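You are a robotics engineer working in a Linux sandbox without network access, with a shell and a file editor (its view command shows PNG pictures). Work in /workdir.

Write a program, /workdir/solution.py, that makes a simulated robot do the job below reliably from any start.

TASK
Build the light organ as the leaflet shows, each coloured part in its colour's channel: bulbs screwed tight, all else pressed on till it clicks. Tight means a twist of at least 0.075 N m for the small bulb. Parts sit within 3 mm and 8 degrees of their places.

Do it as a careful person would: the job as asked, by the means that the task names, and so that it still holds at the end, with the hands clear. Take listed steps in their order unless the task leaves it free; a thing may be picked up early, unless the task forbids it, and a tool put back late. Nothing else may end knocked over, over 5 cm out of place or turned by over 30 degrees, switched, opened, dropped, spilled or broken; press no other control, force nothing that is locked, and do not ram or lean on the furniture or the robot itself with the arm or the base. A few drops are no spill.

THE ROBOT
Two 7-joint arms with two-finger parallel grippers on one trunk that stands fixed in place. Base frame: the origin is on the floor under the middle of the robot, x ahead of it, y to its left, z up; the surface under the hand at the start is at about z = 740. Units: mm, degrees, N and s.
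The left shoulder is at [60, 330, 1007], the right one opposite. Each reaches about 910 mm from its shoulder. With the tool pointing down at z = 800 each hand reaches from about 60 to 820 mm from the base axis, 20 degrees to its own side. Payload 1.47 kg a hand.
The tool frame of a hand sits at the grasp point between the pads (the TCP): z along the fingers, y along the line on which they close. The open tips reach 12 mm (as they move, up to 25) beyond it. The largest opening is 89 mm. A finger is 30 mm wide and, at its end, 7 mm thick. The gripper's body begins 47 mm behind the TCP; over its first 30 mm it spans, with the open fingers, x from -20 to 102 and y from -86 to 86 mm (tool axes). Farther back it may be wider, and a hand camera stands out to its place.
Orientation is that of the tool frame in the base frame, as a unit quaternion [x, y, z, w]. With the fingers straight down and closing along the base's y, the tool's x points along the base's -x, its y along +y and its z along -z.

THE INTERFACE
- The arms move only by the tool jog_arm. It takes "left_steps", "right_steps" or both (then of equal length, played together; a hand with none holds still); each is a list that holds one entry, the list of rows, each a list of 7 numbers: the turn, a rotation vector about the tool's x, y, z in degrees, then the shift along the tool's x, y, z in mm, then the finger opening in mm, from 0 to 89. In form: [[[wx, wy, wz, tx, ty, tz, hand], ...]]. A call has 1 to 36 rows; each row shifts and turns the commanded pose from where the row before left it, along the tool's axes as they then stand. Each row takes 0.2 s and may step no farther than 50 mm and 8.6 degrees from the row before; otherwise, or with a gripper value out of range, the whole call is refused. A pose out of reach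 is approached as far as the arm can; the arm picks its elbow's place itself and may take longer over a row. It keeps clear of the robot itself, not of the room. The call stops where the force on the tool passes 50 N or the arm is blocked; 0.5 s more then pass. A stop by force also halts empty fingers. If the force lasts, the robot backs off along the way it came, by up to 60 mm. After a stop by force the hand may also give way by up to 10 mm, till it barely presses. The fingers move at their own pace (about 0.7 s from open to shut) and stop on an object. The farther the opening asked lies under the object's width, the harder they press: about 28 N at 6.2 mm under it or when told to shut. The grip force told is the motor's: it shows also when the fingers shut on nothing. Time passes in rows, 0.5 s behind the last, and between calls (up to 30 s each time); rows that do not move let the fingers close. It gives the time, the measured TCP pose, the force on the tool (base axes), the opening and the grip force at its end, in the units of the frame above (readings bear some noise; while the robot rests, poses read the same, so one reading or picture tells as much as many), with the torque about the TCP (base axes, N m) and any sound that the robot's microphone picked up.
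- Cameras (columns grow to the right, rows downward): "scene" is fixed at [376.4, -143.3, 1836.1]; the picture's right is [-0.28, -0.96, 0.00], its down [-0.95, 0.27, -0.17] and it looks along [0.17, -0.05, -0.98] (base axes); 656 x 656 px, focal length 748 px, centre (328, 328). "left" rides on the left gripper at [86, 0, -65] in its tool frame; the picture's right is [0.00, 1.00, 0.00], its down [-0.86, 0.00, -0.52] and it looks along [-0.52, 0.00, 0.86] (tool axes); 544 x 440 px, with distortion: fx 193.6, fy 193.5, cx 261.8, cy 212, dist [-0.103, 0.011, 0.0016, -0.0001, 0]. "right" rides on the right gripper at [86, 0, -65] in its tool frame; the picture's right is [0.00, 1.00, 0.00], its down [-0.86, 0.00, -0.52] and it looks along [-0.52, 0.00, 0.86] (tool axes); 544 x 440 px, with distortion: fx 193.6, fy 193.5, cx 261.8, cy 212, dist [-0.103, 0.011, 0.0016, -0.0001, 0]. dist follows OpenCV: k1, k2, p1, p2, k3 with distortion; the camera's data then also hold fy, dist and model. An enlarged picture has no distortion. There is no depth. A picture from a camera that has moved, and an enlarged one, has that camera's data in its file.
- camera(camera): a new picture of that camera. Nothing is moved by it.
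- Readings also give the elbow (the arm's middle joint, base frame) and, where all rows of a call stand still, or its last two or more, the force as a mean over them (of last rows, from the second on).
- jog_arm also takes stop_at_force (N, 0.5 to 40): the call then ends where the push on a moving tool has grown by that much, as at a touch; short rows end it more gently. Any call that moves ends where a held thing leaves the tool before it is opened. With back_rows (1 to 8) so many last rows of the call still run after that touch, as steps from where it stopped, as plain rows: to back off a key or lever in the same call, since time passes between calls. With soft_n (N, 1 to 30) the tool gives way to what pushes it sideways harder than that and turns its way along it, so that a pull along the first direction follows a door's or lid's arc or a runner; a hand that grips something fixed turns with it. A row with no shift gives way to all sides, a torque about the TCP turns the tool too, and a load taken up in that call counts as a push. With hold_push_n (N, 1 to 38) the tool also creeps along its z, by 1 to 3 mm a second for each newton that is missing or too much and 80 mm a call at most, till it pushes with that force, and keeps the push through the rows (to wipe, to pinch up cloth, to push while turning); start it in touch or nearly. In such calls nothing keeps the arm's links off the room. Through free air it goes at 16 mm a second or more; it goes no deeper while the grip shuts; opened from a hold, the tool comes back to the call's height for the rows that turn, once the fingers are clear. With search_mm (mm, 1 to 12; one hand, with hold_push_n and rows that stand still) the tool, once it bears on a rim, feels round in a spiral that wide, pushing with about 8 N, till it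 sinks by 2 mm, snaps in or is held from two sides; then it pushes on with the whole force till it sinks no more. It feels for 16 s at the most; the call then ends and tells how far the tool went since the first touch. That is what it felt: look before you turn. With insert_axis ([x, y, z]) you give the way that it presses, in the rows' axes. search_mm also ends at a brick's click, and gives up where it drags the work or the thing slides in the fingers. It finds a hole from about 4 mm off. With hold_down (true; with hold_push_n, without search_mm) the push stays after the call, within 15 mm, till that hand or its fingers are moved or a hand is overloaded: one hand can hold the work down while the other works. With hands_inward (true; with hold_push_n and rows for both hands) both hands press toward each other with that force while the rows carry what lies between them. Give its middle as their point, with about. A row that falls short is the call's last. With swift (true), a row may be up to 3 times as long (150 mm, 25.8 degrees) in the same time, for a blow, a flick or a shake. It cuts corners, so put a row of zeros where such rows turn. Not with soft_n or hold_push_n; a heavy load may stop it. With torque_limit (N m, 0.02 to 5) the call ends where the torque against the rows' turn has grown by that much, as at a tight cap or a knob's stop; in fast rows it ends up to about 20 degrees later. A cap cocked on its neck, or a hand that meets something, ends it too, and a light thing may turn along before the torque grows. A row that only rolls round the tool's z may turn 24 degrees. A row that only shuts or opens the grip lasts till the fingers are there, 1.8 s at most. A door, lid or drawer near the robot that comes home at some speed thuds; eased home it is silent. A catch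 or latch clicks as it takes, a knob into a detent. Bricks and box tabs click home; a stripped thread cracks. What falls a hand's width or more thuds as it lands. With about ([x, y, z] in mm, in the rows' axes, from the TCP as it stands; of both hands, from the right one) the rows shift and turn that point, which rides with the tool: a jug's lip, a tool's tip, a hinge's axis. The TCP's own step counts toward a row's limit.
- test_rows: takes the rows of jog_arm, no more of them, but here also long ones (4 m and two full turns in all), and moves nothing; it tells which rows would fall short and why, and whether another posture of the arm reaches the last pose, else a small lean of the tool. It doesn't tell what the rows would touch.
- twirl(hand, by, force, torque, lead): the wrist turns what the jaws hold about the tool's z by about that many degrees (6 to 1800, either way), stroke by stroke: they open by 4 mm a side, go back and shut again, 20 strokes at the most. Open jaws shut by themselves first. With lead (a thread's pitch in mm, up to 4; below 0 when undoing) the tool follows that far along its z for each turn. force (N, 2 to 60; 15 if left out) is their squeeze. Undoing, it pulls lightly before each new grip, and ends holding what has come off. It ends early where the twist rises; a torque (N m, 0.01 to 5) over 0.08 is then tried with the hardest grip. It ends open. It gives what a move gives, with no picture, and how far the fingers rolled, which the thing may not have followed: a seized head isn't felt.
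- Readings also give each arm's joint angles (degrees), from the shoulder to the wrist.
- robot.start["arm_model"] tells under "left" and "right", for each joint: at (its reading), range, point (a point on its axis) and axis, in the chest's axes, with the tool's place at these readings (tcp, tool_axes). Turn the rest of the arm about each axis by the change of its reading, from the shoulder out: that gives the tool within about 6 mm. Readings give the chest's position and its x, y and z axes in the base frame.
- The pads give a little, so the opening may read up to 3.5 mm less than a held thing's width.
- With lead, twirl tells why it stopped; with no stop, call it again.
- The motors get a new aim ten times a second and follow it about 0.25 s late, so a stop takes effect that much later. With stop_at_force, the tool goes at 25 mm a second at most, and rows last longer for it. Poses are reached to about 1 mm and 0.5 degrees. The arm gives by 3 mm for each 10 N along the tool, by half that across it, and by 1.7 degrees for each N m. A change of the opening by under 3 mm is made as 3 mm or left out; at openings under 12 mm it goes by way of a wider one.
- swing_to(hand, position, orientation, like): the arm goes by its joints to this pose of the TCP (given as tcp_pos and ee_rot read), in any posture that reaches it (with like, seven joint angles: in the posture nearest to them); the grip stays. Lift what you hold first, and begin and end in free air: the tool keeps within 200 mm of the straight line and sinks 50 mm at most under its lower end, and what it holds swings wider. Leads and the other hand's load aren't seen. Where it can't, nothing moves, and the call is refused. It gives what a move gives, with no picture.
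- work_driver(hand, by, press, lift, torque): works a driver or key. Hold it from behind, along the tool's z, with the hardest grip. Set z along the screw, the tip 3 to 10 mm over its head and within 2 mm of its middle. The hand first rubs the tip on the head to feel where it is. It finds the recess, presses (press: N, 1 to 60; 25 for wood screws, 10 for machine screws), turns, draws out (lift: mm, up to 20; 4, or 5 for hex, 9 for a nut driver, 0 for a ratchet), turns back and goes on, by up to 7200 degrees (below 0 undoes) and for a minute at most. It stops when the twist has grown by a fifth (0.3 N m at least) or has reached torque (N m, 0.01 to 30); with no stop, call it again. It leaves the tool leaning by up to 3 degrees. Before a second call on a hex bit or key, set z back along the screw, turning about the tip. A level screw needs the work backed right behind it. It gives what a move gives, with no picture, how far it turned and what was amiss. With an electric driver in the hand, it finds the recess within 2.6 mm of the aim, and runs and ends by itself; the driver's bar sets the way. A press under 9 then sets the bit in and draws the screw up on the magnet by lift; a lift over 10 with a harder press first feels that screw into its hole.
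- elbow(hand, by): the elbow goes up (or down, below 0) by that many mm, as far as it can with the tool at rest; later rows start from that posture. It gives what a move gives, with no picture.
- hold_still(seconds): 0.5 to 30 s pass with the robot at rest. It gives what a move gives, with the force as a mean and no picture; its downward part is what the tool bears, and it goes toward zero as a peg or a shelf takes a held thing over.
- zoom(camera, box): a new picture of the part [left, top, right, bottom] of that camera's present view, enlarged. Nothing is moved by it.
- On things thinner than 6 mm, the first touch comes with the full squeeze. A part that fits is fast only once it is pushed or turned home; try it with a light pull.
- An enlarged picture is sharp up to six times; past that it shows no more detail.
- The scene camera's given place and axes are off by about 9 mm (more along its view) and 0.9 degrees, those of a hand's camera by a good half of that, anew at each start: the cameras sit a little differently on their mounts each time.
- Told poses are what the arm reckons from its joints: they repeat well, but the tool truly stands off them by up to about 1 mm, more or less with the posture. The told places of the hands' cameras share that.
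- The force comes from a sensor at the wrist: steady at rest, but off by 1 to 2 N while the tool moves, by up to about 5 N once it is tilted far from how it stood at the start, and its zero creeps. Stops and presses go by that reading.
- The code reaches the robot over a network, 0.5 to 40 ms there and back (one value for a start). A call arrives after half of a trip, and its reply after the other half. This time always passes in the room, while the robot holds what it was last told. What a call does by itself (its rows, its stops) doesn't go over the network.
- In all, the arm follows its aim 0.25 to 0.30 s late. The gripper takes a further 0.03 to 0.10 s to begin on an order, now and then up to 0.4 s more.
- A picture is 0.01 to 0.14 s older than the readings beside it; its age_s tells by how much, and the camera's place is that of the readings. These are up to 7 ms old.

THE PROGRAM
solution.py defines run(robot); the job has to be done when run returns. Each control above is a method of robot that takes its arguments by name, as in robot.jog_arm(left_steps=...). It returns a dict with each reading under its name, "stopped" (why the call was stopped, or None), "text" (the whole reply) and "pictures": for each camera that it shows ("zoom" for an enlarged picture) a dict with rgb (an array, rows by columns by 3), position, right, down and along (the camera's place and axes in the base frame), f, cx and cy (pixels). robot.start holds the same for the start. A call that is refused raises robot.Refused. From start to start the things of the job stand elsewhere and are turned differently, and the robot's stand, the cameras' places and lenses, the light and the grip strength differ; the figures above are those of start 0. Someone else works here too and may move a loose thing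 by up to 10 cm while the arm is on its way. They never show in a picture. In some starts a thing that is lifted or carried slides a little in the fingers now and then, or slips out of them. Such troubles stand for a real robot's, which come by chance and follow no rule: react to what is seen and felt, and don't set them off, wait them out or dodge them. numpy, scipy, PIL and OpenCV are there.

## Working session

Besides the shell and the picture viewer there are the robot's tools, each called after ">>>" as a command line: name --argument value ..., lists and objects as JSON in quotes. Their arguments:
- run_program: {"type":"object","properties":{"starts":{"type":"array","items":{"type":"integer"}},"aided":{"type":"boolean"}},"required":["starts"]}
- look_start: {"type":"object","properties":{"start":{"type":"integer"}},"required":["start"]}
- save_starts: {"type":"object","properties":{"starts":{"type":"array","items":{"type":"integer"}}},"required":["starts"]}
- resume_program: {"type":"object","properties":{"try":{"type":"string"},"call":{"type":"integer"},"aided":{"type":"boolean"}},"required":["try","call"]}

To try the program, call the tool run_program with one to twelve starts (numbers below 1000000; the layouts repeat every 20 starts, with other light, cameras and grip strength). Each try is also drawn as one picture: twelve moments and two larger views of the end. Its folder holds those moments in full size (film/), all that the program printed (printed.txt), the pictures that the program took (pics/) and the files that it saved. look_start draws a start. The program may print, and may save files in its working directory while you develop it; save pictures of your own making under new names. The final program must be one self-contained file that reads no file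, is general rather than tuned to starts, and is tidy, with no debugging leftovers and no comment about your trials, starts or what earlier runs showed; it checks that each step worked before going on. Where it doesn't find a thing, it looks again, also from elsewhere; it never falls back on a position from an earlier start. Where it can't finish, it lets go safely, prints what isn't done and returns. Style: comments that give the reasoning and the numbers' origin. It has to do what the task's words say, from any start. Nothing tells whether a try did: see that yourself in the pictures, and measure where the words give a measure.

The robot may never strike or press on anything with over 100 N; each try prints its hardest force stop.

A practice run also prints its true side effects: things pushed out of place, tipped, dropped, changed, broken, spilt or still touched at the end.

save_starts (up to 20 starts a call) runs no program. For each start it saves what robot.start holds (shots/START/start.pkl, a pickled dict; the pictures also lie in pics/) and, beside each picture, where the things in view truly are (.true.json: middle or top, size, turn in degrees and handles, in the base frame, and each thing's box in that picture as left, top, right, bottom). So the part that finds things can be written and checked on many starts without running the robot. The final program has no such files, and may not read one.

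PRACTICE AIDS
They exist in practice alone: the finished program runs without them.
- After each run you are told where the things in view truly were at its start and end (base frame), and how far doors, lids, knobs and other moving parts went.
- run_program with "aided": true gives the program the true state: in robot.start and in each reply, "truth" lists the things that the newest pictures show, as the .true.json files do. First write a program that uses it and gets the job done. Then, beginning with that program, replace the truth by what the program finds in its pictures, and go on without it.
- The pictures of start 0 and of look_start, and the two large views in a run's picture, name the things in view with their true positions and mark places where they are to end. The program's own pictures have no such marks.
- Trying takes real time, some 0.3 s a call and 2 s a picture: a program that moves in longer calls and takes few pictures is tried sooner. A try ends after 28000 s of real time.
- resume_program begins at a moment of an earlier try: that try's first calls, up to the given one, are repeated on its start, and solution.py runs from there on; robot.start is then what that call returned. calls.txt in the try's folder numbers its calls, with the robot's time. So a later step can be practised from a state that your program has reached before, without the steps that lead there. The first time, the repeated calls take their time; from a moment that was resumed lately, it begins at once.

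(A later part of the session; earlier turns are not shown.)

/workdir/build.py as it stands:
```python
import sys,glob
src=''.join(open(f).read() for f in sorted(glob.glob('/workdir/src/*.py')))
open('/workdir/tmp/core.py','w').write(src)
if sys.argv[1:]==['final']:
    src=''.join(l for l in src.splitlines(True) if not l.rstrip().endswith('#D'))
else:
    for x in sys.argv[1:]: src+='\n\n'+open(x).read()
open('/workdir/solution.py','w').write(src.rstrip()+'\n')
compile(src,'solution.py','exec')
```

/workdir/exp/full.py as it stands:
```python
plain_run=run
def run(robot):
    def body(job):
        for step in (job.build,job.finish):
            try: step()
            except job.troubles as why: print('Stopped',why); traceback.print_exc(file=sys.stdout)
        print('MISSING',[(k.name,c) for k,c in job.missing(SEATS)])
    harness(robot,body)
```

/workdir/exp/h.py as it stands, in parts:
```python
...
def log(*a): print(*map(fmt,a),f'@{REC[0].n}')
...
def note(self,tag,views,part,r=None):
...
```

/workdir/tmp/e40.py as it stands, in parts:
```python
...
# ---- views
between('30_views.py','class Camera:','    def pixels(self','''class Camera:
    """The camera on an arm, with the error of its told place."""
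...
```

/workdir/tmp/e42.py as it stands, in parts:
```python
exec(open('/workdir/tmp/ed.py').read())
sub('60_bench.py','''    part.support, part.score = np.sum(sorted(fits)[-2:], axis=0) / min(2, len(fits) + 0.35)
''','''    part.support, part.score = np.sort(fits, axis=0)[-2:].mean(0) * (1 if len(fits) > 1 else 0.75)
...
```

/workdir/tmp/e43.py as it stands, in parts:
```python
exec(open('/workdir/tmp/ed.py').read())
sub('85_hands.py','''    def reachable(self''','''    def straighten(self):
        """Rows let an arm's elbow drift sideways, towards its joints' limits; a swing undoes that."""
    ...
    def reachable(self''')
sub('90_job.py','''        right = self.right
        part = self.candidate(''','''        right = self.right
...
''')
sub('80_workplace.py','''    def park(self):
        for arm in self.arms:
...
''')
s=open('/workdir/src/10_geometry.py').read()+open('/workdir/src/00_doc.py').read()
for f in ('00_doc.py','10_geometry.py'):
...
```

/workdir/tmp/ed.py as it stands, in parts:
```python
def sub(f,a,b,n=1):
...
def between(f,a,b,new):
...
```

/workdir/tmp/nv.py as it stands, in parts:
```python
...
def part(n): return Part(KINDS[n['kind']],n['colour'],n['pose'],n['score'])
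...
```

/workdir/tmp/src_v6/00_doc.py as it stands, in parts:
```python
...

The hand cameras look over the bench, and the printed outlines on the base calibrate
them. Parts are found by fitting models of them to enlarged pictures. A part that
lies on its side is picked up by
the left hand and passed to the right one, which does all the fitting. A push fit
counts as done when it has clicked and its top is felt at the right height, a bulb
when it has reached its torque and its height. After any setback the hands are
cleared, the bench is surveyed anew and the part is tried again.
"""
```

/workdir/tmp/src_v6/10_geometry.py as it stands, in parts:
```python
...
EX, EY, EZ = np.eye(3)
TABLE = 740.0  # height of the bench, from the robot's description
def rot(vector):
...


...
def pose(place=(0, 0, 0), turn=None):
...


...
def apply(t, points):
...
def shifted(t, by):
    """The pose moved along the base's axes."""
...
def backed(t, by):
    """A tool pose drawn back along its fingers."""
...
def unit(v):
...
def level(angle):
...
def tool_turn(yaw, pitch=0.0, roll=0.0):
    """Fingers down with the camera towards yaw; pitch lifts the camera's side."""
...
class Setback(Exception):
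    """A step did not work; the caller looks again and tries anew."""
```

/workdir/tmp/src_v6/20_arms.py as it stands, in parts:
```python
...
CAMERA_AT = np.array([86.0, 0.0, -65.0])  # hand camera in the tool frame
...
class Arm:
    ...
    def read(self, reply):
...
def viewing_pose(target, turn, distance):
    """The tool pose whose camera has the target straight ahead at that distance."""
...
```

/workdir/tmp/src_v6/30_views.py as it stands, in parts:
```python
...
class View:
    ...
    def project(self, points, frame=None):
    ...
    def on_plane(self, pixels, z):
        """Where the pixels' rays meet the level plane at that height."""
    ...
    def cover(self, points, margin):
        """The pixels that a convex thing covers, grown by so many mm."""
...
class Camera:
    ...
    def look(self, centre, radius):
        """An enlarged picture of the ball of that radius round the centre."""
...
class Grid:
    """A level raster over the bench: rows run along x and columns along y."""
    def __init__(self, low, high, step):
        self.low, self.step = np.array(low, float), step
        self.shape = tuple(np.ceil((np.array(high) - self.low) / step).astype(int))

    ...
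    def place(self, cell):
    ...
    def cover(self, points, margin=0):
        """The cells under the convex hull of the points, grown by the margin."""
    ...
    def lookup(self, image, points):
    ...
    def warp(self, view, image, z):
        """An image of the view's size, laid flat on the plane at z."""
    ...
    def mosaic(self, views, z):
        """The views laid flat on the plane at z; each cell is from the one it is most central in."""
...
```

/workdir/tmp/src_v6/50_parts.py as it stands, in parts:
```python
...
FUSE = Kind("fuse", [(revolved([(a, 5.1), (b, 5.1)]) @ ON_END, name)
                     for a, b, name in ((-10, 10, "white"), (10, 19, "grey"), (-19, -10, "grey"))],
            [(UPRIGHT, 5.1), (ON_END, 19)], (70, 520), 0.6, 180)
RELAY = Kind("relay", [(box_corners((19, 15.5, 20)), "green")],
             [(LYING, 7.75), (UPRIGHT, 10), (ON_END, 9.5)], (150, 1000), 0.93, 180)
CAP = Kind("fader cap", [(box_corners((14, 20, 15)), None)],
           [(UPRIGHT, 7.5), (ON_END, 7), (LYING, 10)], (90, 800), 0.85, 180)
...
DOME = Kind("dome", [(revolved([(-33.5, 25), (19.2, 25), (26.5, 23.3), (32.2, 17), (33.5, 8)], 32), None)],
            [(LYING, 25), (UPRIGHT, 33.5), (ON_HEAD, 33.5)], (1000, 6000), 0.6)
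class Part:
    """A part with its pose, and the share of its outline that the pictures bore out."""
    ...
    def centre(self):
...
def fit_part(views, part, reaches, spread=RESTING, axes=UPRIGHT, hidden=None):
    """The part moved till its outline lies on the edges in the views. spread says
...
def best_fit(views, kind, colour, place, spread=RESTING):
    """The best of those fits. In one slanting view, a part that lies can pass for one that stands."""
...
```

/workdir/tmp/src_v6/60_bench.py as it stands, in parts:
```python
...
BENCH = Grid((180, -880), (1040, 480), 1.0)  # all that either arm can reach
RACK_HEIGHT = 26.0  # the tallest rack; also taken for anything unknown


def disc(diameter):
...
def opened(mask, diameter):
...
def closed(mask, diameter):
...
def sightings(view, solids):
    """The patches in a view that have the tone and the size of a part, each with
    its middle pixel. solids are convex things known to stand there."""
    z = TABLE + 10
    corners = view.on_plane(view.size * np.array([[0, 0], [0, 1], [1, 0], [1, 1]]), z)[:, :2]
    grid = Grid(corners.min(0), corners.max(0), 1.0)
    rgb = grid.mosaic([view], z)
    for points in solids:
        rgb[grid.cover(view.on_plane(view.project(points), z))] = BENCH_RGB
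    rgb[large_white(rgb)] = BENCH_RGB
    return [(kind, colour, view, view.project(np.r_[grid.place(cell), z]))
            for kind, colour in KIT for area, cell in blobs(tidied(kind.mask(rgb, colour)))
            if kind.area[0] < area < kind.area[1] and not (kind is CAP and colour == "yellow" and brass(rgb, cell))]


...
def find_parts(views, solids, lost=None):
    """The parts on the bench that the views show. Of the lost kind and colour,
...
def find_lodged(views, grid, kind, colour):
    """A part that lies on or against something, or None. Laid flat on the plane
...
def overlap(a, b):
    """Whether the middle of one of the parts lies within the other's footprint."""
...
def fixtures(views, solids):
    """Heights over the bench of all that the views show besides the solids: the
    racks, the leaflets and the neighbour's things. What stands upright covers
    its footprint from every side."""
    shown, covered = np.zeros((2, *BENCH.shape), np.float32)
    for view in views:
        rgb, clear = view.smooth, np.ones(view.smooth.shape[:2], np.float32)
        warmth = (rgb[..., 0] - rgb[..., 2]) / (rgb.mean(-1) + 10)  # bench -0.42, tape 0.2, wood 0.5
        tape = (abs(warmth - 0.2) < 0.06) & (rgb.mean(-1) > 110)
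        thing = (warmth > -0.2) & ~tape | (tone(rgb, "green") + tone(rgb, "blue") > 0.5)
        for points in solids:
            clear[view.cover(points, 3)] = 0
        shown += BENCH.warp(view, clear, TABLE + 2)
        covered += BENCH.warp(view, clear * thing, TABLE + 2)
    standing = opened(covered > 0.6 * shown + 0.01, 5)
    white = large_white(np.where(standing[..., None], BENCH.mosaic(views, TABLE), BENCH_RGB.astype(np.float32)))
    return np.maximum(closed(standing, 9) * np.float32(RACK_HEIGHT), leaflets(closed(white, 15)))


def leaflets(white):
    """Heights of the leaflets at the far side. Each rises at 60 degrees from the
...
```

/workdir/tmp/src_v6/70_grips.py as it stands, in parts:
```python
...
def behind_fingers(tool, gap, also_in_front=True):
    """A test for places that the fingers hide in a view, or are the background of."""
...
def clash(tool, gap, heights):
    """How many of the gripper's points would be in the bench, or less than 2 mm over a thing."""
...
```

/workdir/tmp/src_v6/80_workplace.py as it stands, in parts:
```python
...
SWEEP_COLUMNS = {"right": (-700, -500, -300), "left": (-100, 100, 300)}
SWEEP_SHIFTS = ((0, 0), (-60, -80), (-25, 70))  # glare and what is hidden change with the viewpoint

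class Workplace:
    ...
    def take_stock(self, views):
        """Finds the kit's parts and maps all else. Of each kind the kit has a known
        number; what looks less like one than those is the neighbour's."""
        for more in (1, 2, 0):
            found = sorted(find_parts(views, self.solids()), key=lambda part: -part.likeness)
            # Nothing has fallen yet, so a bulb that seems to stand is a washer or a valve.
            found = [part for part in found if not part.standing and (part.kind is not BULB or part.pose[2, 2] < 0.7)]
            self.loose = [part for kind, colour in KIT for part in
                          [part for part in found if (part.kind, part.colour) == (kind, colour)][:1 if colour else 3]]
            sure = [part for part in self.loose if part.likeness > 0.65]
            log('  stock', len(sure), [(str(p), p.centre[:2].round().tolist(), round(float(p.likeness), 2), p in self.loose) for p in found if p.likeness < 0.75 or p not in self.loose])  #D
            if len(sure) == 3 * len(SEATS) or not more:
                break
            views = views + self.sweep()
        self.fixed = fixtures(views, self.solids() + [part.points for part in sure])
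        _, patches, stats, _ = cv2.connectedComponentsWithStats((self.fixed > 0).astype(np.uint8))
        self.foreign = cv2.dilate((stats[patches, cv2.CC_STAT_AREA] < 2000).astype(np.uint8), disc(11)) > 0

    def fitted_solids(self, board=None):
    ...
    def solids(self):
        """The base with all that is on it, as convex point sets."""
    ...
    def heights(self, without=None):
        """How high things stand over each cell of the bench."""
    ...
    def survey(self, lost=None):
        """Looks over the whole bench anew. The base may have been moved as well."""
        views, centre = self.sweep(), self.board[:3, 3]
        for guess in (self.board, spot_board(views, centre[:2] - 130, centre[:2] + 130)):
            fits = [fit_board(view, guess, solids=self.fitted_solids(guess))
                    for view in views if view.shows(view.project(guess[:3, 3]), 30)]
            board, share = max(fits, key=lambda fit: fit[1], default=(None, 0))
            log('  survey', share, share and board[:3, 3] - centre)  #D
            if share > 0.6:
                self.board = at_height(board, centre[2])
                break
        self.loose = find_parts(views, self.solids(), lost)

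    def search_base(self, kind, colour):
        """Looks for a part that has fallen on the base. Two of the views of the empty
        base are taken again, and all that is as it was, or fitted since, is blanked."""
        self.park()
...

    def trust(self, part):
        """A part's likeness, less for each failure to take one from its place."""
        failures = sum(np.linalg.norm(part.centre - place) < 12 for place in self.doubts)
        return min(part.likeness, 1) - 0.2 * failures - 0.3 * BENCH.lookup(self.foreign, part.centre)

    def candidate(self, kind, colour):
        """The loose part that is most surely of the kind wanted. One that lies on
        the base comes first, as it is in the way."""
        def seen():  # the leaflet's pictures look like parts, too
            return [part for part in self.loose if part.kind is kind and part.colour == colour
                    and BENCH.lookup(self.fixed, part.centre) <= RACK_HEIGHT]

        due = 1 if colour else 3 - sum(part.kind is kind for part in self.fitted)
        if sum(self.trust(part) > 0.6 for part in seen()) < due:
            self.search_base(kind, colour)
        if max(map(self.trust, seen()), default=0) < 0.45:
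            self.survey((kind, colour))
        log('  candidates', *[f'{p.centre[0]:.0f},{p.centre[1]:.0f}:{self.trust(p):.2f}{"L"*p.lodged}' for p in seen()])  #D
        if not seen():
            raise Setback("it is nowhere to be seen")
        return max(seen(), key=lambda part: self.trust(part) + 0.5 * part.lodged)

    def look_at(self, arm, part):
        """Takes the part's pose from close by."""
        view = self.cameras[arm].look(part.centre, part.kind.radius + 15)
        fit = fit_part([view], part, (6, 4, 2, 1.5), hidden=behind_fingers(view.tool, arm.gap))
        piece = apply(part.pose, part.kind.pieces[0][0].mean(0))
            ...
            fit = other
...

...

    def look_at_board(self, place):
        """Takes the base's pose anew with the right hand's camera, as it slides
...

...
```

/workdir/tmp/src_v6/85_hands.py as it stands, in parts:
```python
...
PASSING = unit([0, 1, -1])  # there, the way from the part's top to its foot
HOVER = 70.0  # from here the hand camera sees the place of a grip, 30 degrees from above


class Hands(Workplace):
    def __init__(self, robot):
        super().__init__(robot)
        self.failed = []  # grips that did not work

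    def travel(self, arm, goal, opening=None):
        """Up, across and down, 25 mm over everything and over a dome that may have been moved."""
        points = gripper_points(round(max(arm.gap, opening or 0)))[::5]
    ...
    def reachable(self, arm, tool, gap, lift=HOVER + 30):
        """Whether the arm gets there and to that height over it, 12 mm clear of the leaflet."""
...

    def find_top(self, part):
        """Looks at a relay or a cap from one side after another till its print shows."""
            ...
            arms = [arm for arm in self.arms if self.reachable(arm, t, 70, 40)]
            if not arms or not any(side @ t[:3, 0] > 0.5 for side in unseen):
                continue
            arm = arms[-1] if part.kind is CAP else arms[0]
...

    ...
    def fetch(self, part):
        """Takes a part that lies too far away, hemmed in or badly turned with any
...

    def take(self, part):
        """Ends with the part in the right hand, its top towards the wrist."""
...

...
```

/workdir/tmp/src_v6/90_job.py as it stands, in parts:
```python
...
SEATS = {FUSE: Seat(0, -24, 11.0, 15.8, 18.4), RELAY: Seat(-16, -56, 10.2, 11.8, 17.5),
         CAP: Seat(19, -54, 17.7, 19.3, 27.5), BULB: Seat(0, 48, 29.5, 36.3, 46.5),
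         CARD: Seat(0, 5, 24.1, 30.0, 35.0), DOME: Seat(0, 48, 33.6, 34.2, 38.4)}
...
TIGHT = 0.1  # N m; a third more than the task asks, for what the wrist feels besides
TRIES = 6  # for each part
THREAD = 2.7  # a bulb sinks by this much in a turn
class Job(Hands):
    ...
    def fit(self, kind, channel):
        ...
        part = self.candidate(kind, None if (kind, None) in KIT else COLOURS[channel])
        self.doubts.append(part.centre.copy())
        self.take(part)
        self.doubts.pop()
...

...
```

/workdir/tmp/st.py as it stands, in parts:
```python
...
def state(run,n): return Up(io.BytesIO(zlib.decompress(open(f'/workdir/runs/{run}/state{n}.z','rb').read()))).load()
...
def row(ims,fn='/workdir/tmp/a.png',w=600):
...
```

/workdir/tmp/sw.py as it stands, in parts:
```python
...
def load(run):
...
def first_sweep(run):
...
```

View /workdir/tmp/a.png

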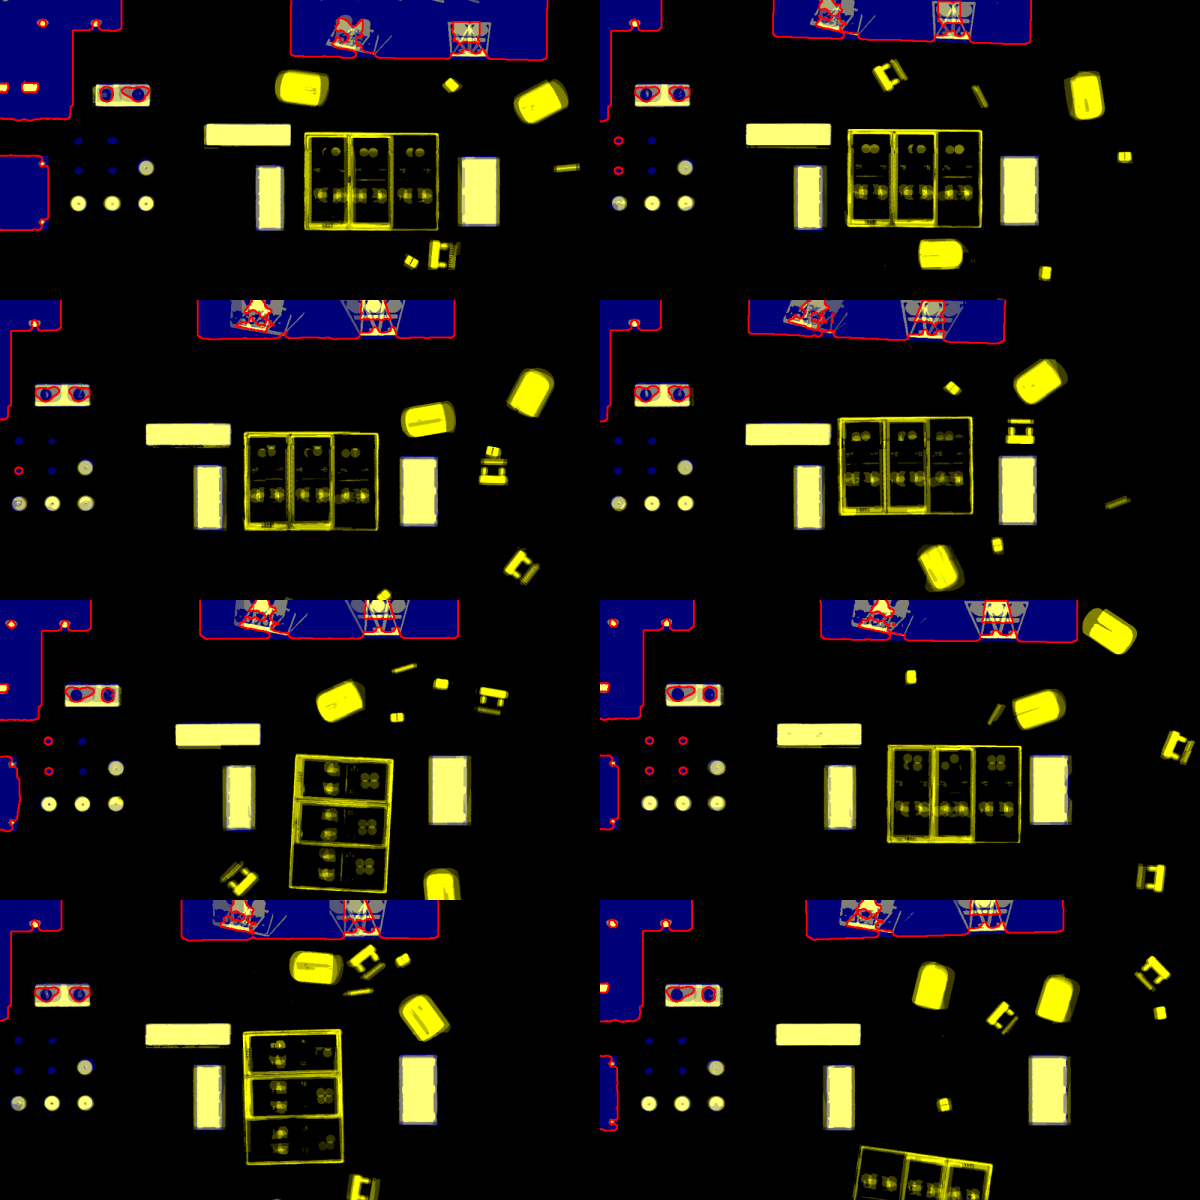

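```bash
cd /workdir && cat > tmp/t42.py <<'E'
exec(open('/workdir/tmp/sw.py').read())
def screened(tool, part, heights):
    points = part.points[part.points[:, 2] > part.centre[2]]
    rays = points + np.arange(0, 100, 2)[:, None, None] * unit(apply(tool, CAMERA_AT) - part.centre)
    return 2 * (rays[..., 2] < TABLE + BENCH.lookup(heights, rays)).sum(0).mean()
K={k.name:k for k in SEATS}; tot=0
for run in sorted(glob.glob('/workdir/runs/026_start*')):
    run=run.split('/')[-1]; N=pickle.load(open(f'/workdir/runs/{run}/notes.pkl','rb'))
    ns=sorted(int(re.findall(r'state(\d+)',f)[0]) for f in glob.glob(f'/workdir/runs/{run}/state*.z')); cache={}
    for nt in N:
        if nt['tag']!='look': continue
        n=max(k for k in ns if k<nt['n'])
        if n not in cache: cache={n:state(run,n)}
        job=cache[n]; p=Part(K[nt['kind']],nt['colour'],nt['pose'],nt['score'])
        own=[o for o in job.loose if o.kind is p.kind and o.colour==p.colour]
        own=min(own,key=lambda o:np.linalg.norm(o.centre-p.centre)) if own else None
        s=screened(nt['tool'],p,job.heights(own)); tot+=1
        if s>0.5 or p.likeness<0.75: print(run[4:],nt['n'],p,p.centre[:2].round(),f'scr {s:.1f} like {p.likeness:.2f}')
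print(tot)
E
python3 tmp/t42.py; grep -n -B6 -A6 "touched" runs/026_start1015/log.txt | head -40
```

```text
start1010 960 yellow dome [421. -20.] scr 0.0 like 0.74
start1014 76 fuse [ 723. -137.] scr 0.0 like 0.64
start1014 225 fuse [ 725. -136.] scr 27.7 like 0.52
start1014 295 fuse [ 725. -136.] scr 28.9 like 0.51
start1014 428 fuse [498. 208.] scr 17.2 like 0.18
start1014 548 fuse [716. 107.] scr 22.7 like 0.46
start1014 616 fuse [524. 200.] scr 13.2 like 0.50
start1015 1024 yellow dome [421. -21.] scr 0.0 like 0.73
343
19-   light [-0.0 0.1] 16.09 [-0.3 0.8 6.1] @89
20-   held False [-0.1 0.1] 16.09 [-0.5 -0.1 0.4] @92
21-   press 4.88 -> 0.28 at 13 True @102
22-fuse 1 t=169.1 @107
23-  candidates 433,-347:0.98 768,-112:0.97 @109
24-  fetch right 0 skew 0 play 5 clash 0 @114
25:  touched 45.72 @116
26-The fuse of the yellow channel: the fingers met something on their way down
27-  SETBACK  @116
28-  NO SWING left [182.3 -180.0 1036.1] @125
29-  sweep 23 @173
30-  survey 0.97 [0.8 0.2 -0.2] @173
31-fuse 1 t=253.0 @173
```

```bash
cd /workdir && cat > tmp/t43.py <<'E'
exec(open('/workdir/tmp/sw.py').read())
run='026_start1015'; a=state(run,107); b=state(run,173)
for j in (a,b): print([(str(p),p.centre.round(),p.pose[:3,2].round(1)) for p in j.loose if p.kind in (DOME,FUSE) or np.linalg.norm(p.centre[:2]-[433,-347])<130])
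N=pickle.load(open(f'/workdir/runs/{run}/notes.pkl','rb')); nt=[n for n in N if n['n']==114][0]; print(nt['tool'],nt['tools'])
row([cv2.imdecode(nt['rgb'],1)],w=400)
E
python3 tmp/t43.py; sed -n 108,118p runs/026_start1015/calls.txt | cut -c1-200
```

```text
[('fuse', array([ 433., -347.,  745.]), array([-0.,  0.,  1.])), ('fuse', array([ 768., -112.,  745.]), array([0., 0., 1.])), ('yellow fader cap', array([ 425., -465.,  748.]), array([0., 0., 1.])), ('yellow filter card', array([ 357., -401.,  745.]), array([-1. ,  0.2,  0.1])), ('red dome', array([ 714., -533.,  765.]), array([-1. , -0.2, -0. ])), ('yellow dome', array([ 457., -291.,  765.]), array([ 0., -1., -0.])), ('blue dome', array([ 711., -452.,  765.]), array([-0.,  1., -0.]))]
[('yellow dome', array([ 389., -300.,  765.]), array([-0.6,  0.8, -0. ])), ('red dome', array([ 714., -533.,  765.]), array([-1. , -0.2, -0. ])), ('blue dome', array([ 711., -451.,  765.]), array([-0.,  1.,  0.])), ('yellow filter card', array([ 357., -401.,  745.]), array([-1. ,  0.2,  0.1])), ('yellow fader cap', array([ 425., -465.,  748.]), array([0., 0., 1.])), ('fuse', array([ 433., -347.,  745.]), array([0., 0., 1.])), ('fuse', array([ 768., -112.,  745.]), array([-0., -0.,  1.])), ('fuse', array([598., 247., 759.]), array([-0.7, -0.7, -0. ])), ('fuse', array([645., 192., 759.]), array([ 1., -0., -0.])), ('fuse', array([609., 135., 759.]), array([-0.6,  0.8,  0. ])), ('fuse', array([592., 136., 759.]), array([-0.9,  0.4, -0. ]))]
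108 174.1 s jog_arm
109 175.7 s swing_to
110 180.2 s jog_arm
111 180.2 s zoom
112 184.6 s jog_arm
113 184.6 s zoom
114 188.8 s jog_arm
115 190.1 s jog_arm
116 191.6 s jog_arm
117 193.0 s jog_arm
118 194.4 s jog_armTraceback (most recent call last):
  File "/workdir/tmp/t43.py", line 4, in <module>
    N=pickle.load(open(f'/workdir/runs/{run}/notes.pkl','rb')); nt=[n for n in N if n['n']==114][0]; print(nt['tool'],nt['tools'])
                                                                   ~~~~~~~~~~~~~~~~~~~~~~~~~~~~~^^^
IndexError: list index out of range
```

```bash
cd /workdir && cat > tmp/t43.py <<'E'
exec(open('/workdir/tmp/sw.py').read())
run='026_start1015'
N=pickle.load(open(f'/workdir/runs/{run}/notes.pkl','rb')); nts=[n for n in N if n['n'] in (111,113)]
for nt in nts: print(nt['tool'])
row([cv2.imdecode(nt['rgb'],1) for nt in nts],w=400)
E
python3 tmp/t43.py
```

```text
[[   0.98    0.22    0.    418.54]
 [   0.22   -0.98    0.   -350.56]
 [   0.      0.     -1.    836.38]
 [   0.      0.      0.      1.  ]]
[[   0.18   -0.98    0.    429.66]
 [  -0.98   -0.18   -0.   -347.33]
 [   0.     -0.     -1.    835.62]
 [   0.      0.      0.      1.  ]]
```

View /workdir/tmp/a.png

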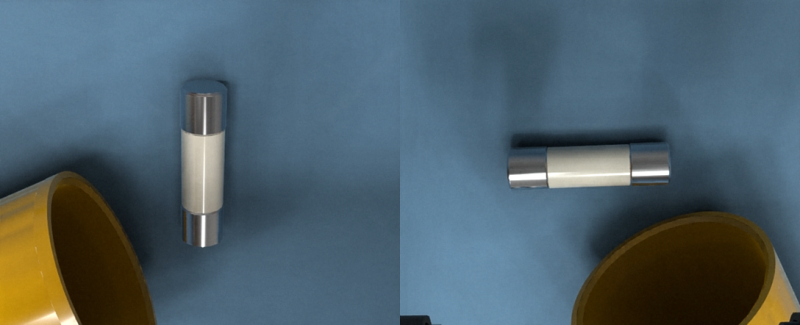

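```bash
cd /workdir && cat > tmp/e50.py <<'E'
exec(open('/workdir/tmp/ed.py').read())
# --- bench map
sub('30_views.py','''        self.low, self.step = np.array(low, float), step
        self.shape = tuple(np.ceil((np.array(high) - self.low) / step).astype(int))''','''        self.low, self.high, self.step = np.array(low, float), np.array(high, float), step
        self.shape = tuple(np.ceil((self.high - self.low) / step).astype(int))''')
sub('60_bench.py','''RACK_HEIGHT = 26.0  # the tallest rack; also taken for anything unknown
''','''RACK_HEIGHT = 26.0  # the tallest of the wooden racks; also taken for small things
TALL = 70.0  # the neighbour's valves and posts, by their shift between two views
''')
sub('60_bench.py','grid = Grid(corners.min(0), corners.max(0), 1.0)','grid = Grid(np.maximum(corners.min(0), BENCH.low), np.minimum(corners.max(0), BENCH.high), 1.0)')
sub('60_bench.py','''    its footprint from every side."""
    shown, covered = np.zeros((2, *BENCH.shape), np.float32)''','''    its footprint from every side. What is wider than a washer and not of wood
    may be tall."""
    shown, covered, wooden = np.zeros((3, *BENCH.shape), np.float32)''')
sub('60_bench.py','''        covered += BENCH.warp(view, clear * thing, TABLE + 2)
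''','''        covered += BENCH.warp(view, clear * thing, TABLE + 2)
        wooden += BENCH.warp(view, clear * (warmth > 0.3), TABLE + 15)
''')
sub('60_bench.py','''    return np.maximum(closed(standing, 9) * np.float32(RACK_HEIGHT), leaflets(closed(white, 15)))''','''    slopes = leaflets(closed(white, 15))
    tall = opened(standing & (wooden < 0.6 * shown) & (slopes == 0), 17)
    return np.max([closed(standing, 9) * RACK_HEIGHT, tall * TALL, slopes], 0).astype(np.float32)''')
# --- workplace
sub('80_workplace.py','SWEEP_SHIFTS = ((0, 0), (-60, -80), (-25, 70))','SWEEP_SHIFTS = ((0, 0), (-40, -70), (-20, 70))')
between('80_workplace.py','    def trust(self, part):','    def candidate(','''    def failures(self, part):
        return sum(np.linalg.norm(part.centre - place) < 12 for place in self.doubts)

    def trust(self, part):
        """A part's likeness, less for each failure to take one from its place. A poor
        fit by the leaflet or the neighbour's things is mostly a piece of those."""
        poor, near = part.likeness < 0.75, BENCH.cover(part.points, 12)
        suspect = BENCH.lookup(self.foreign, part.centre) or (
            poor and (self.foreign[near] | (self.fixed[near] > RACK_HEIGHT)).any())
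        return min(part.likeness, 1) - (0.25 if poor else 0.07) * self.failures(part) - 0.3 * suspect

''')
s=open('/workdir/src/80_workplace.py').read(); i=s.index('    def look_at(self, arm, part):'); j=s.index('    def look_at_board(')
open('/workdir/src/80_workplace.py','w').write(s[:i]+s[j:])
sub('85_hands.py','''    def find_top(self, part):''','''    def clearest(self, arm, part, poses):
        """The pose with the clearest view of the part; the first one, unless that is screened."""
        heights = self.heights(part)
        return next(t for t in sorted(poses, key=lambda t: max(screened(t, part, heights), CLEAR_VIEW))
                    if t is poses[0] or self.reachable(arm, t, arm.gap, 0) and not clash(backed(t, -15), arm.gap, heights))

    def look_at(self, arm, part):
        """Takes the part's pose from close by. If something stands in the way, the
        hand goes round the part for that, and comes back."""
        start, azimuth = arm.told, arm.azimuth(arm.told)
        others = [viewing_pose(part.centre, rot(-lean * level(azimuth + 90)) @ tool_turn(azimuth + roll), 210)
                  for lean in (0, 25) for roll in sorted(range(-150, 151, 50), key=lambda r: abs(r - arm.roll(start)))]
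        best = self.clearest(arm, part, [start] + others)
        if best is start:
            return self.examine(arm, part)
        log('  ROUND', arm.roll(start), arm.roll(best), screened(start, part, self.heights(part)), screened(best, part, self.heights(part)))  #D
        self.travel(arm, best)
        view = self.examine(arm, part)
        self.travel(arm, start)
        return view

    def examine(self, arm, part):
        """Takes the part's pose from where the hand is, and checks that it is that part."""
        view = self.cameras[arm].look(part.centre, part.kind.radius + 15)
        fit = fit_part([view], part, (6, 4, 2, 1.5), hidden=behind_fingers(view.tool, arm.gap))
        piece = apply(part.pose, part.kind.pieces[0][0].mean(0))
        other = best_fit([view], part.kind, part.colour, lambda z: view.on_plane(view.project(piece), z))
        if other.score > fit.score + 0.1:
            fit = other
        note(self, "look", [view], fit)  #D
        if BENCH.lookup(self.foreign, fit.centre):
            if fit.standing or fit.likeness < 0.82:
                raise Setback("it is not where it seemed to be")
            own = BENCH.cover(fit.points, 10) & self.foreign
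            self.fixed[own] = self.foreign[own] = 0
        if fit.likeness > 0.82:  # whatever else was seen in its place was a piece of it
            self.loose = [other for other in self.loose if other is part or not overlap(fit, other)]
        touching = self.heights(part)[BENCH.cover(fit.points, 2 if fit.likeness > 0.75 else 10)].any()
        if (fit.standing and fit.kind not in (RELAY, CAP)) or fit.likeness < (0.9 if touching else 0.75):
            fit = self.second_look(arm, part, fit, view, touching)
        if fit.likeness < 0.62:
            raise Setback("it is not where it was")
        part.pose, part.score, part.top_known, part.lodged = fit.pose, fit.score, fit.top_known, fit.lodged
        return view

    def second_look(self, arm, part, fit, view, touching):
        """With a view from 50 mm aside, tells how a part rests, and whether it is up on what it touches."""
        start = arm.told
        self.travel(arm, self.clearest(arm, part, [shifted(start, 25 * EZ + 50 * level(arm.azimuth(start) + way))
                                                   for way in (180, 90, -90, 0)]))
        views = [view, self.cameras[arm].look(fit.centre, part.kind.radius + 25)]
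        self.travel(arm, start)
        piece = view.project(apply(fit.pose, part.kind.pieces[0][0].mean(0)))
        resting = fit_part(views, fit, (4, 3, 2, 1.5))
        other = best_fit(views, part.kind, part.colour, lambda z: view.on_plane(piece, z))
        if other.score > resting.score + 0.08:
            resting = other
        grid = Grid(fit.centre[:2] - 55, fit.centre[:2] + 55, 1.0)
        lodged = touching and find_lodged(views, grid, part.kind, part.colour)
        log('  aside', fit.score, resting.score, resting.pose[2, :3], lodged and lodged.score, lodged and lodged.centre - resting.centre)  #D
        note(self, "aside", views[1:], lodged or resting)  #D
        return lodged if lodged and lodged.score > resting.score + 0.08 else resting

    def find_top(self, part):''')
sub('85_hands.py','''            if not arms or not any(side @ t[:3, 0] > 0.5 for side in unseen):
                continue''','''            if not arms or not any(side @ t[:3, 0] > 0.5 for side in unseen) \\
                    or screened(t, part, self.heights(part)) > CLEAR_VIEW:
                continue''')
sub('85_hands.py','''HOVER = 70.0  # from here the hand camera sees the place of a grip, 30 degrees from above
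''','''HOVER = 70.0  # from here the hand camera sees the place of a grip, 30 degrees from above
CLEAR_VIEW = 2.0  # mm that the line of sight may cut through the height map, which has margins


def screened(tool, part, heights):
    """Through how many mm of other things the tool's camera sees the part's upper half, on average."""
    points = part.points[part.points[:, 2] > part.centre[2]]
    rays = points + np.arange(0, 100, 2)[:, None, None] * unit(apply(tool, CAMERA_AT) - part.centre)
    return 2 * (rays[..., 2] < TABLE + BENCH.lookup(heights, rays)).sum(0).mean()
''')
sub('85_hands.py','''    def take(self, part):''','''    def clear_round(self, part):
        """Takes away the largest of the loose parts that hem this one in. Gives the part to go on with."""
        near = BENCH.cover(part.points, 25)
        others = [other for other in self.loose
                  if other is not part and BENCH.lookup(near, other.points).any() and self.trust(other) > 0.65]
        if others:
            log('  CLEAR ROUND', *map(str, others))  #D
            self.fetch(max(others, key=lambda other: other.kind.radius))
        return part if part in self.loose else self.candidate(part.kind, part.colour)

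    def take(self, part):''')
sub('90_job.py','''        self.doubts.append(part.centre.copy())
        self.take(part)''','''        self.doubts.append(part.centre.copy())  # stays on the list if anything goes wrong
        if self.failures(part) in (3, 5, 7):
            part = self.clear_round(part)
        self.take(part)''')
sub('90_job.py','TRIES = 6  #','TRIES = 8  #')
between('00_doc.py','The hand cameras look','"""\n\nfrom','''The hand cameras look over the bench, and the printed outlines on the base calibrate
them. Parts are found by fitting models of them to enlarged pictures. A part that
lies on its side is picked up by the left hand and passed to the right one, which
does all the fitting. A push fit counts as done when it has clicked and its top is
felt at the right height, a bulb when it has reached its torque and its height.
After any setback the hands are cleared, the bench is surveyed anew and the part
is tried again.
''')
E
python3 tmp/e50.py && python3 build.py exp/h.py exp/full.py && cat > tmp/t44.py <<'E'
exec(open('/workdir/tmp/sw.py').read())
ims=[]
for run in sys.argv[1:]:
    job,a=first_sweep(run); job.sweep=lambda: []
    t0=time.time(); job.take_stock(a); print(run,time.time()-t0,[round(float(job.trust(p)),2) for p in job.loose])
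    rgb=BENCH.mosaic(a,TABLE+2)
    for m,col in (((job.fixed>0),(255,0,255)),(job.fixed>RACK_HEIGHT,(255,0,0)),(job.foreign,(0,255,0))):
        cv2.drawContours(rgb,cv2.findContours(m.astype(np.uint8),cv2.RETR_LIST,cv2.CHAIN_APPROX_NONE)[0],-1,col,2)
    ims.append(cv2.resize(np.clip(rgb[::-1,::-1][100:,:1300],0,255).astype(np.uint8),None,fx=.5,fy=.5,interpolation=cv2.INTER_AREA))
cv2.imwrite('/workdir/tmp/a.png',np.vstack([np.hstack(ims[i:i+2]) for i in range(0,len(ims),2)])[...,::-1])
E
python3 tmp/t44.py 026_start1014 026_start1012 026_start1017 026_start1056
```

```text
Traceback (most recent call last):
  File "/workdir/tmp/e50.py", line 134, in <module>
    between('00_doc.py','The hand cameras look','"""\n\nfrom','''The hand cameras look over the bench, and the printed outlines on the base calibrate
    ~~~~~~~^^^^^^^^^^^^^^^^^^^^^^^^^^^^^^^^^^^^^^^^^^^^^^^^^^^^^^^^^^^^^^^^^^^^^^^^^^^^^^^^^^^^^^^^^^^^^^^^^^^^^^^^^^^^^^^^^^^^^^^^^^^^^^^^^^^^^^^^^^
  File "<string>", line 4, in between
ValueError: substring not found
python3.13: can't open file '/workdir/tmp/t44.py': [Errno 2] No such file or directory
```

View /workdir/tmp/a.png

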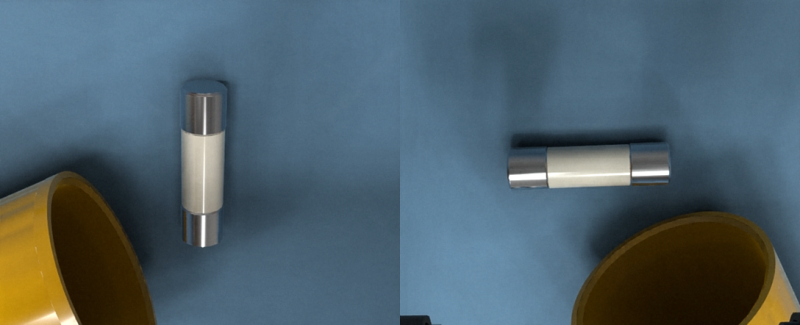

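```bash
cd /workdir && cat > src/00_doc.py <<'E'
"""Builds the light organ in the leaflet's order: fuses, relays, fader caps, bulbs,
filter cards and domes, each coloured part in the channel of its colour.

The hand cameras look over the bench, and the printed outlines on the base calibrate
them. Parts are found by fitting models of them to enlarged pictures. A part that
lies on its side is picked up by the left hand and passed to the right one, which
does all the fitting. A push fit counts as done when it has clicked and its top is
felt at the right height, a bulb when it has reached its torque and its height.
After any setback the hands are cleared, the bench is surveyed anew and the part
is tried again.
"""

E
python3 build.py exp/h.py exp/full.py && cat > tmp/t44.py <<'E'
exec(open('/workdir/tmp/sw.py').read())
ims=[]
for run in sys.argv[1:]:
    job,a=first_sweep(run); job.sweep=lambda: []
    t0=time.time(); job.take_stock(a); print(run,time.time()-t0,[round(float(job.trust(p)),2) for p in job.loose])
    rgb=BENCH.mosaic(a,TABLE+2)
    for m,col in (((job.fixed>0),(255,0,255)),(job.fixed>RACK_HEIGHT,(255,0,0)),(job.foreign,(0,255,0))):
        cv2.drawContours(rgb,cv2.findContours(m.astype(np.uint8),cv2.RETR_LIST,cv2.CHAIN_APPROX_NONE)[0],-1,col,2)
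    ims.append(cv2.resize(np.clip(rgb[::-1,::-1][100:,:1300],0,255).astype(np.uint8),None,fx=.5,fy=.5,interpolation=cv2.INTER_AREA))
cv2.imwrite('/workdir/tmp/a.png',np.vstack([np.hstack(ims[i:i+2]) for i in range(0,len(ims),2)])[...,::-1])
E
python3 tmp/t44.py 026_start1014 026_start1012 026_start1017 026_start1056
```

```text
  stock 18 [('fuse', [783.0, -571.0], 0.65, False)] @0
026_start1014 20.424885511398315 [0.94, 0.92, 0.89, 0.93, 0.84, 0.81, 0.89, 0.85, 0.82, 0.95, 0.8, 1.0, 0.76, 0.86, 0.79, 1.0, 1.0, 1.0]
  stock 17 [('yellow filter card', [417.0, -118.0], 0.65, True), ('fuse', [820.0, -463.0], 0.62, False), ('yellow fader cap', [539.0, 198.0], 0.47, False)] @0
  stock 17 [('yellow filter card', [417.0, -118.0], 0.65, True), ('fuse', [820.0, -463.0], 0.62, False), ('yellow fader cap', [539.0, 198.0], 0.47, False)] @0
  stock 17 [('yellow filter card', [417.0, -118.0], 0.65, True), ('fuse', [820.0, -463.0], 0.62, False), ('yellow fader cap', [539.0, 198.0], 0.47, False)] @0
026_start1012 50.8091938495636 [1.0, 1.0, 0.8, 0.92, 0.91, 0.91, 0.93, 0.88, 0.85, 1.0, 0.88, 0.98, 0.9, 0.35, 0.95, 1.0, 1.0, 1.0]
  stock 18 [] @0
026_start1017 17.532095432281494 [1.0, 0.9, 0.89, 0.85, 0.84, 0.8, 0.96, 0.87, 0.83, 0.83, 0.76, 0.9, 0.86, 0.76, 0.84, 1.0, 1.0, 1.0]
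  stock 18 [('fuse', [517.0, 306.0], 0.62, False), ('yellow fader cap', [540.0, 248.0], 0.47, False), ('fuse', [738.0, 153.0], 0.47, False)] @0
026_start1056 19.133633852005005 [0.94, 0.89, 0.85, 0.93, 0.92, 0.92, 0.96, 0.84, 0.8, 1.0, 0.8, 0.84, 0.78, 0.81, 0.98, 1.0, 1.0, 1.0]
```

View /workdir/tmp/a.png

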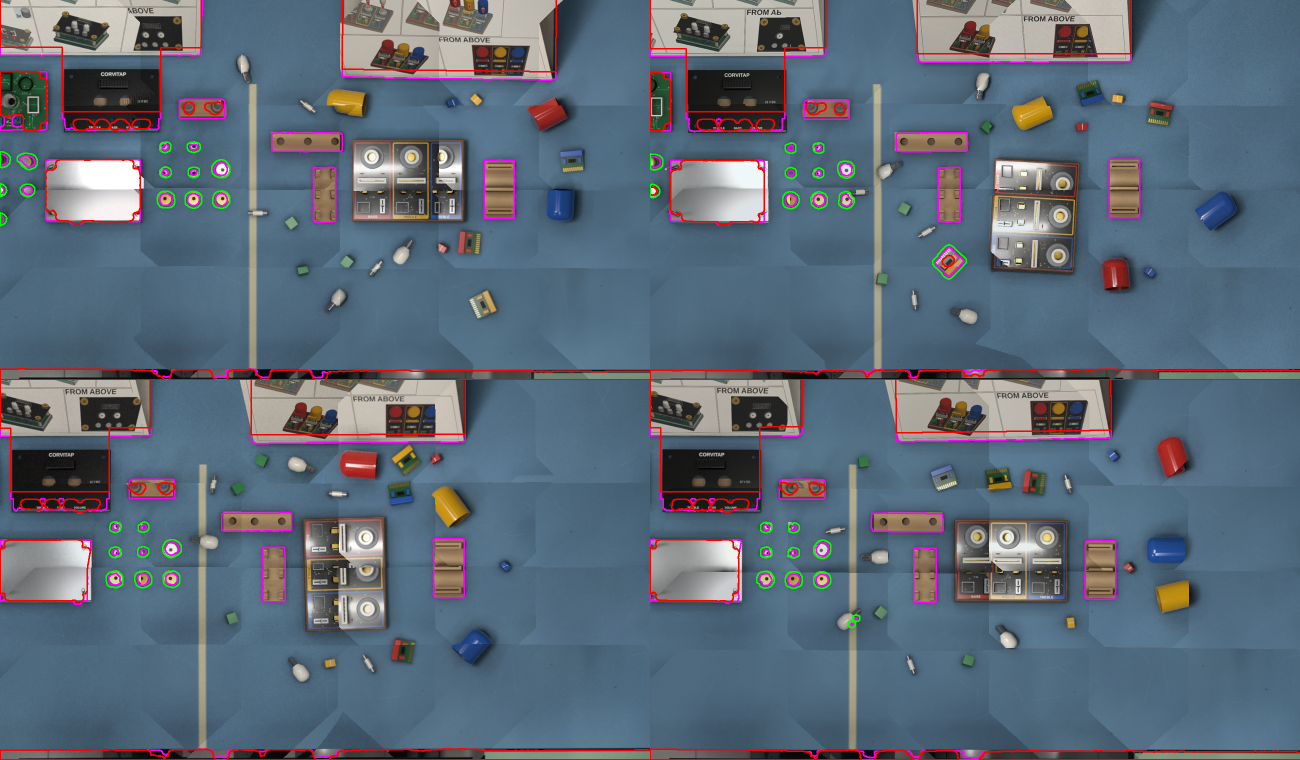

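```bash
cd /workdir && cat > tmp/e51.py <<'E'
exec(open('/workdir/tmp/ed.py').read())
sub('80_workplace.py','''        self.foreign = cv2.dilate((stats[patches, cv2.CC_STAT_AREA] < 2000).astype(np.uint8), disc(11)) > 0
''','''        small = stats[patches, cv2.CC_STAT_AREA] < 2000
        self.fixed[small] = RACK_HEIGHT
        self.foreign = cv2.dilate(small.astype(np.uint8), disc(11)) > 0
''')
sub('80_workplace.py','''        self.loose = find_parts(views, self.solids(), lost)
''','''        self.loose = find_parts(views, self.solids(), lost)
        for part in self.loose:
            if part.likeness > 0.7:  # one that was missed at first may have been mapped as a tall thing
                self.fixed[BENCH.cover(part.points, 4) & (self.fixed == TALL)] = RACK_HEIGHT
''')
E
python3 tmp/e51.py && python3 build.py exp/h.py exp/full.py
```

```text
(no output)
```

>>> run_program --starts '[1014]'

```text
start 1014: the program ran to its end; ended at 2015 s after 1084 calls; force stops 0; side effects: none; picture: runs/027_start1014/film.png
truly, at the start (base frame, mm): light organ base middle [578.0, -340.0, 761.0], turned -90.0 degrees; red filter card middle [455.0, -461.0, 745.0], turned 175.0 degrees; cartridge fuse middle [404.0, -273.0, 745.0], turned 142.0 degrees; lamp relay middle [493.0, -104.0, 748.0], turned 127.0 degrees; red fader cap middle [445.0, -407.0, 747.0], turned -30.0 degrees; small bulb middle [337.0, -191.0, 753.0], turned 138.0 degrees; red lamp dome middle [706.0, -618.0, 765.0], turned 118.0 degrees; yellow filter card middle [331.0, -487.0, 745.0], turned 24.0 degrees; cartridge fuse middle [726.0, -136.0, 745.0], turned -130.0 degrees; lamp relay middle [399.0, -125.0, 748.0], turned 13.0 degrees; yellow fader cap middle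 [740.0, -474.0, 747.0], turned 135.0 degrees; small bulb middle [798.0, -10.0, 753.0], turned -162.0 degrees; yellow lamp dome middle [731.0, -219.0, 765.0], turned -100.0 degrees; blue filter card middle [619.0, -666.0, 745.0], turned 95.0 degrees; cartridge fuse middle [513.0, -38.0, 745.0], turned -90.0 degrees; lamp relay middle [418.0, -218.0, 748.0], turned 51.0 degrees
truly, at the end (base frame, mm): light organ base middle [578.0, -340.0, 761.0], turned -90.0 degrees; red filter card middle [583.0, -268.0, 786.0], turned 91.0 degrees; cartridge fuse middle [554.0, -268.0, 773.0], turned 90.0 degrees; lamp relay middle [521.0, -253.0, 772.0], turned 91.0 degrees; red fader cap middle [524.0, -288.0, 780.0], turned 91.0 degrees; small bulb middle [626.0, -340.0, 792.0], turned -78.0 degrees; red lamp dome middle [626.0, -268.0, 796.0], turned 79.0 degrees; yellow filter card middle [583.0, -340.0, 786.0], turned -90.0 degrees; cartridge fuse middle [554.0, -340.0, 773.0], turned -90.0 degrees; lamp relay middle [523.0, -397.0, 772.0], turned -90.0 degrees; yellow fader cap middle [524.0, -360.0, 780.0], turned 90.0 degrees; small bulb middle [627.0, -412.0, 792.0], turned -91.0 degrees; yellow lamp dome middle [626.0, -340.0, 796.0], turned 84.0 degrees; blue filter card middle [584.0, -412.0, 786.0], turned -89.0 degrees; cartridge fuse middle [555.0, -413.0, 773.0], turned -90.0 degrees; lamp relay middle [522.0, -325.0, 772.0], turned 91.0 degrees
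```

```bash
cd /workdir && grep -E "^The |While|Stopped|AGAIN|NOT HOME|Traceback|Error|^  \[|MISSING|stock|ROUND|aside|fetch|twirl|NO SWING" runs/027_start1014/log.txt | cut -c1-220
```

```text
  stock 18 [('blue filter card', [618.0, -666.0], 0.75, True)] @74
  fetch left 0 skew 0 play 5 clash 0 @76
  fetch left 0 skew 0 play 5 clash 0 @272
  aside 0.63 0.74 [-0.0 -0.0 1.0] False False @441
  fetch right 0 skew 0 play 5 clash 0 @532
   twirl 848 the twist at the wrist rose to the torque asked for None @585
   twirl 858 the twist at the wrist rose to the torque asked for None @628
  fetch right 30 skew 0 play 5 clash 0 @637
   twirl 882 the twist at the wrist rose to the torque asked for None @684
  fetch right 0 skew 0 play 2.5 clash 0 @695
  fetch right 0 skew 0 play 5 clash 0 @757
  fetch right 0 skew 0 play 5 clash 0 @831
  fetch right 0 skew 0 play 5 clash 0 @895
  fetch right 0 skew 0 play 5 clash 0 @954
  fetch right 0 skew 0 play 5 clash 0 @1025
MISSING []
```

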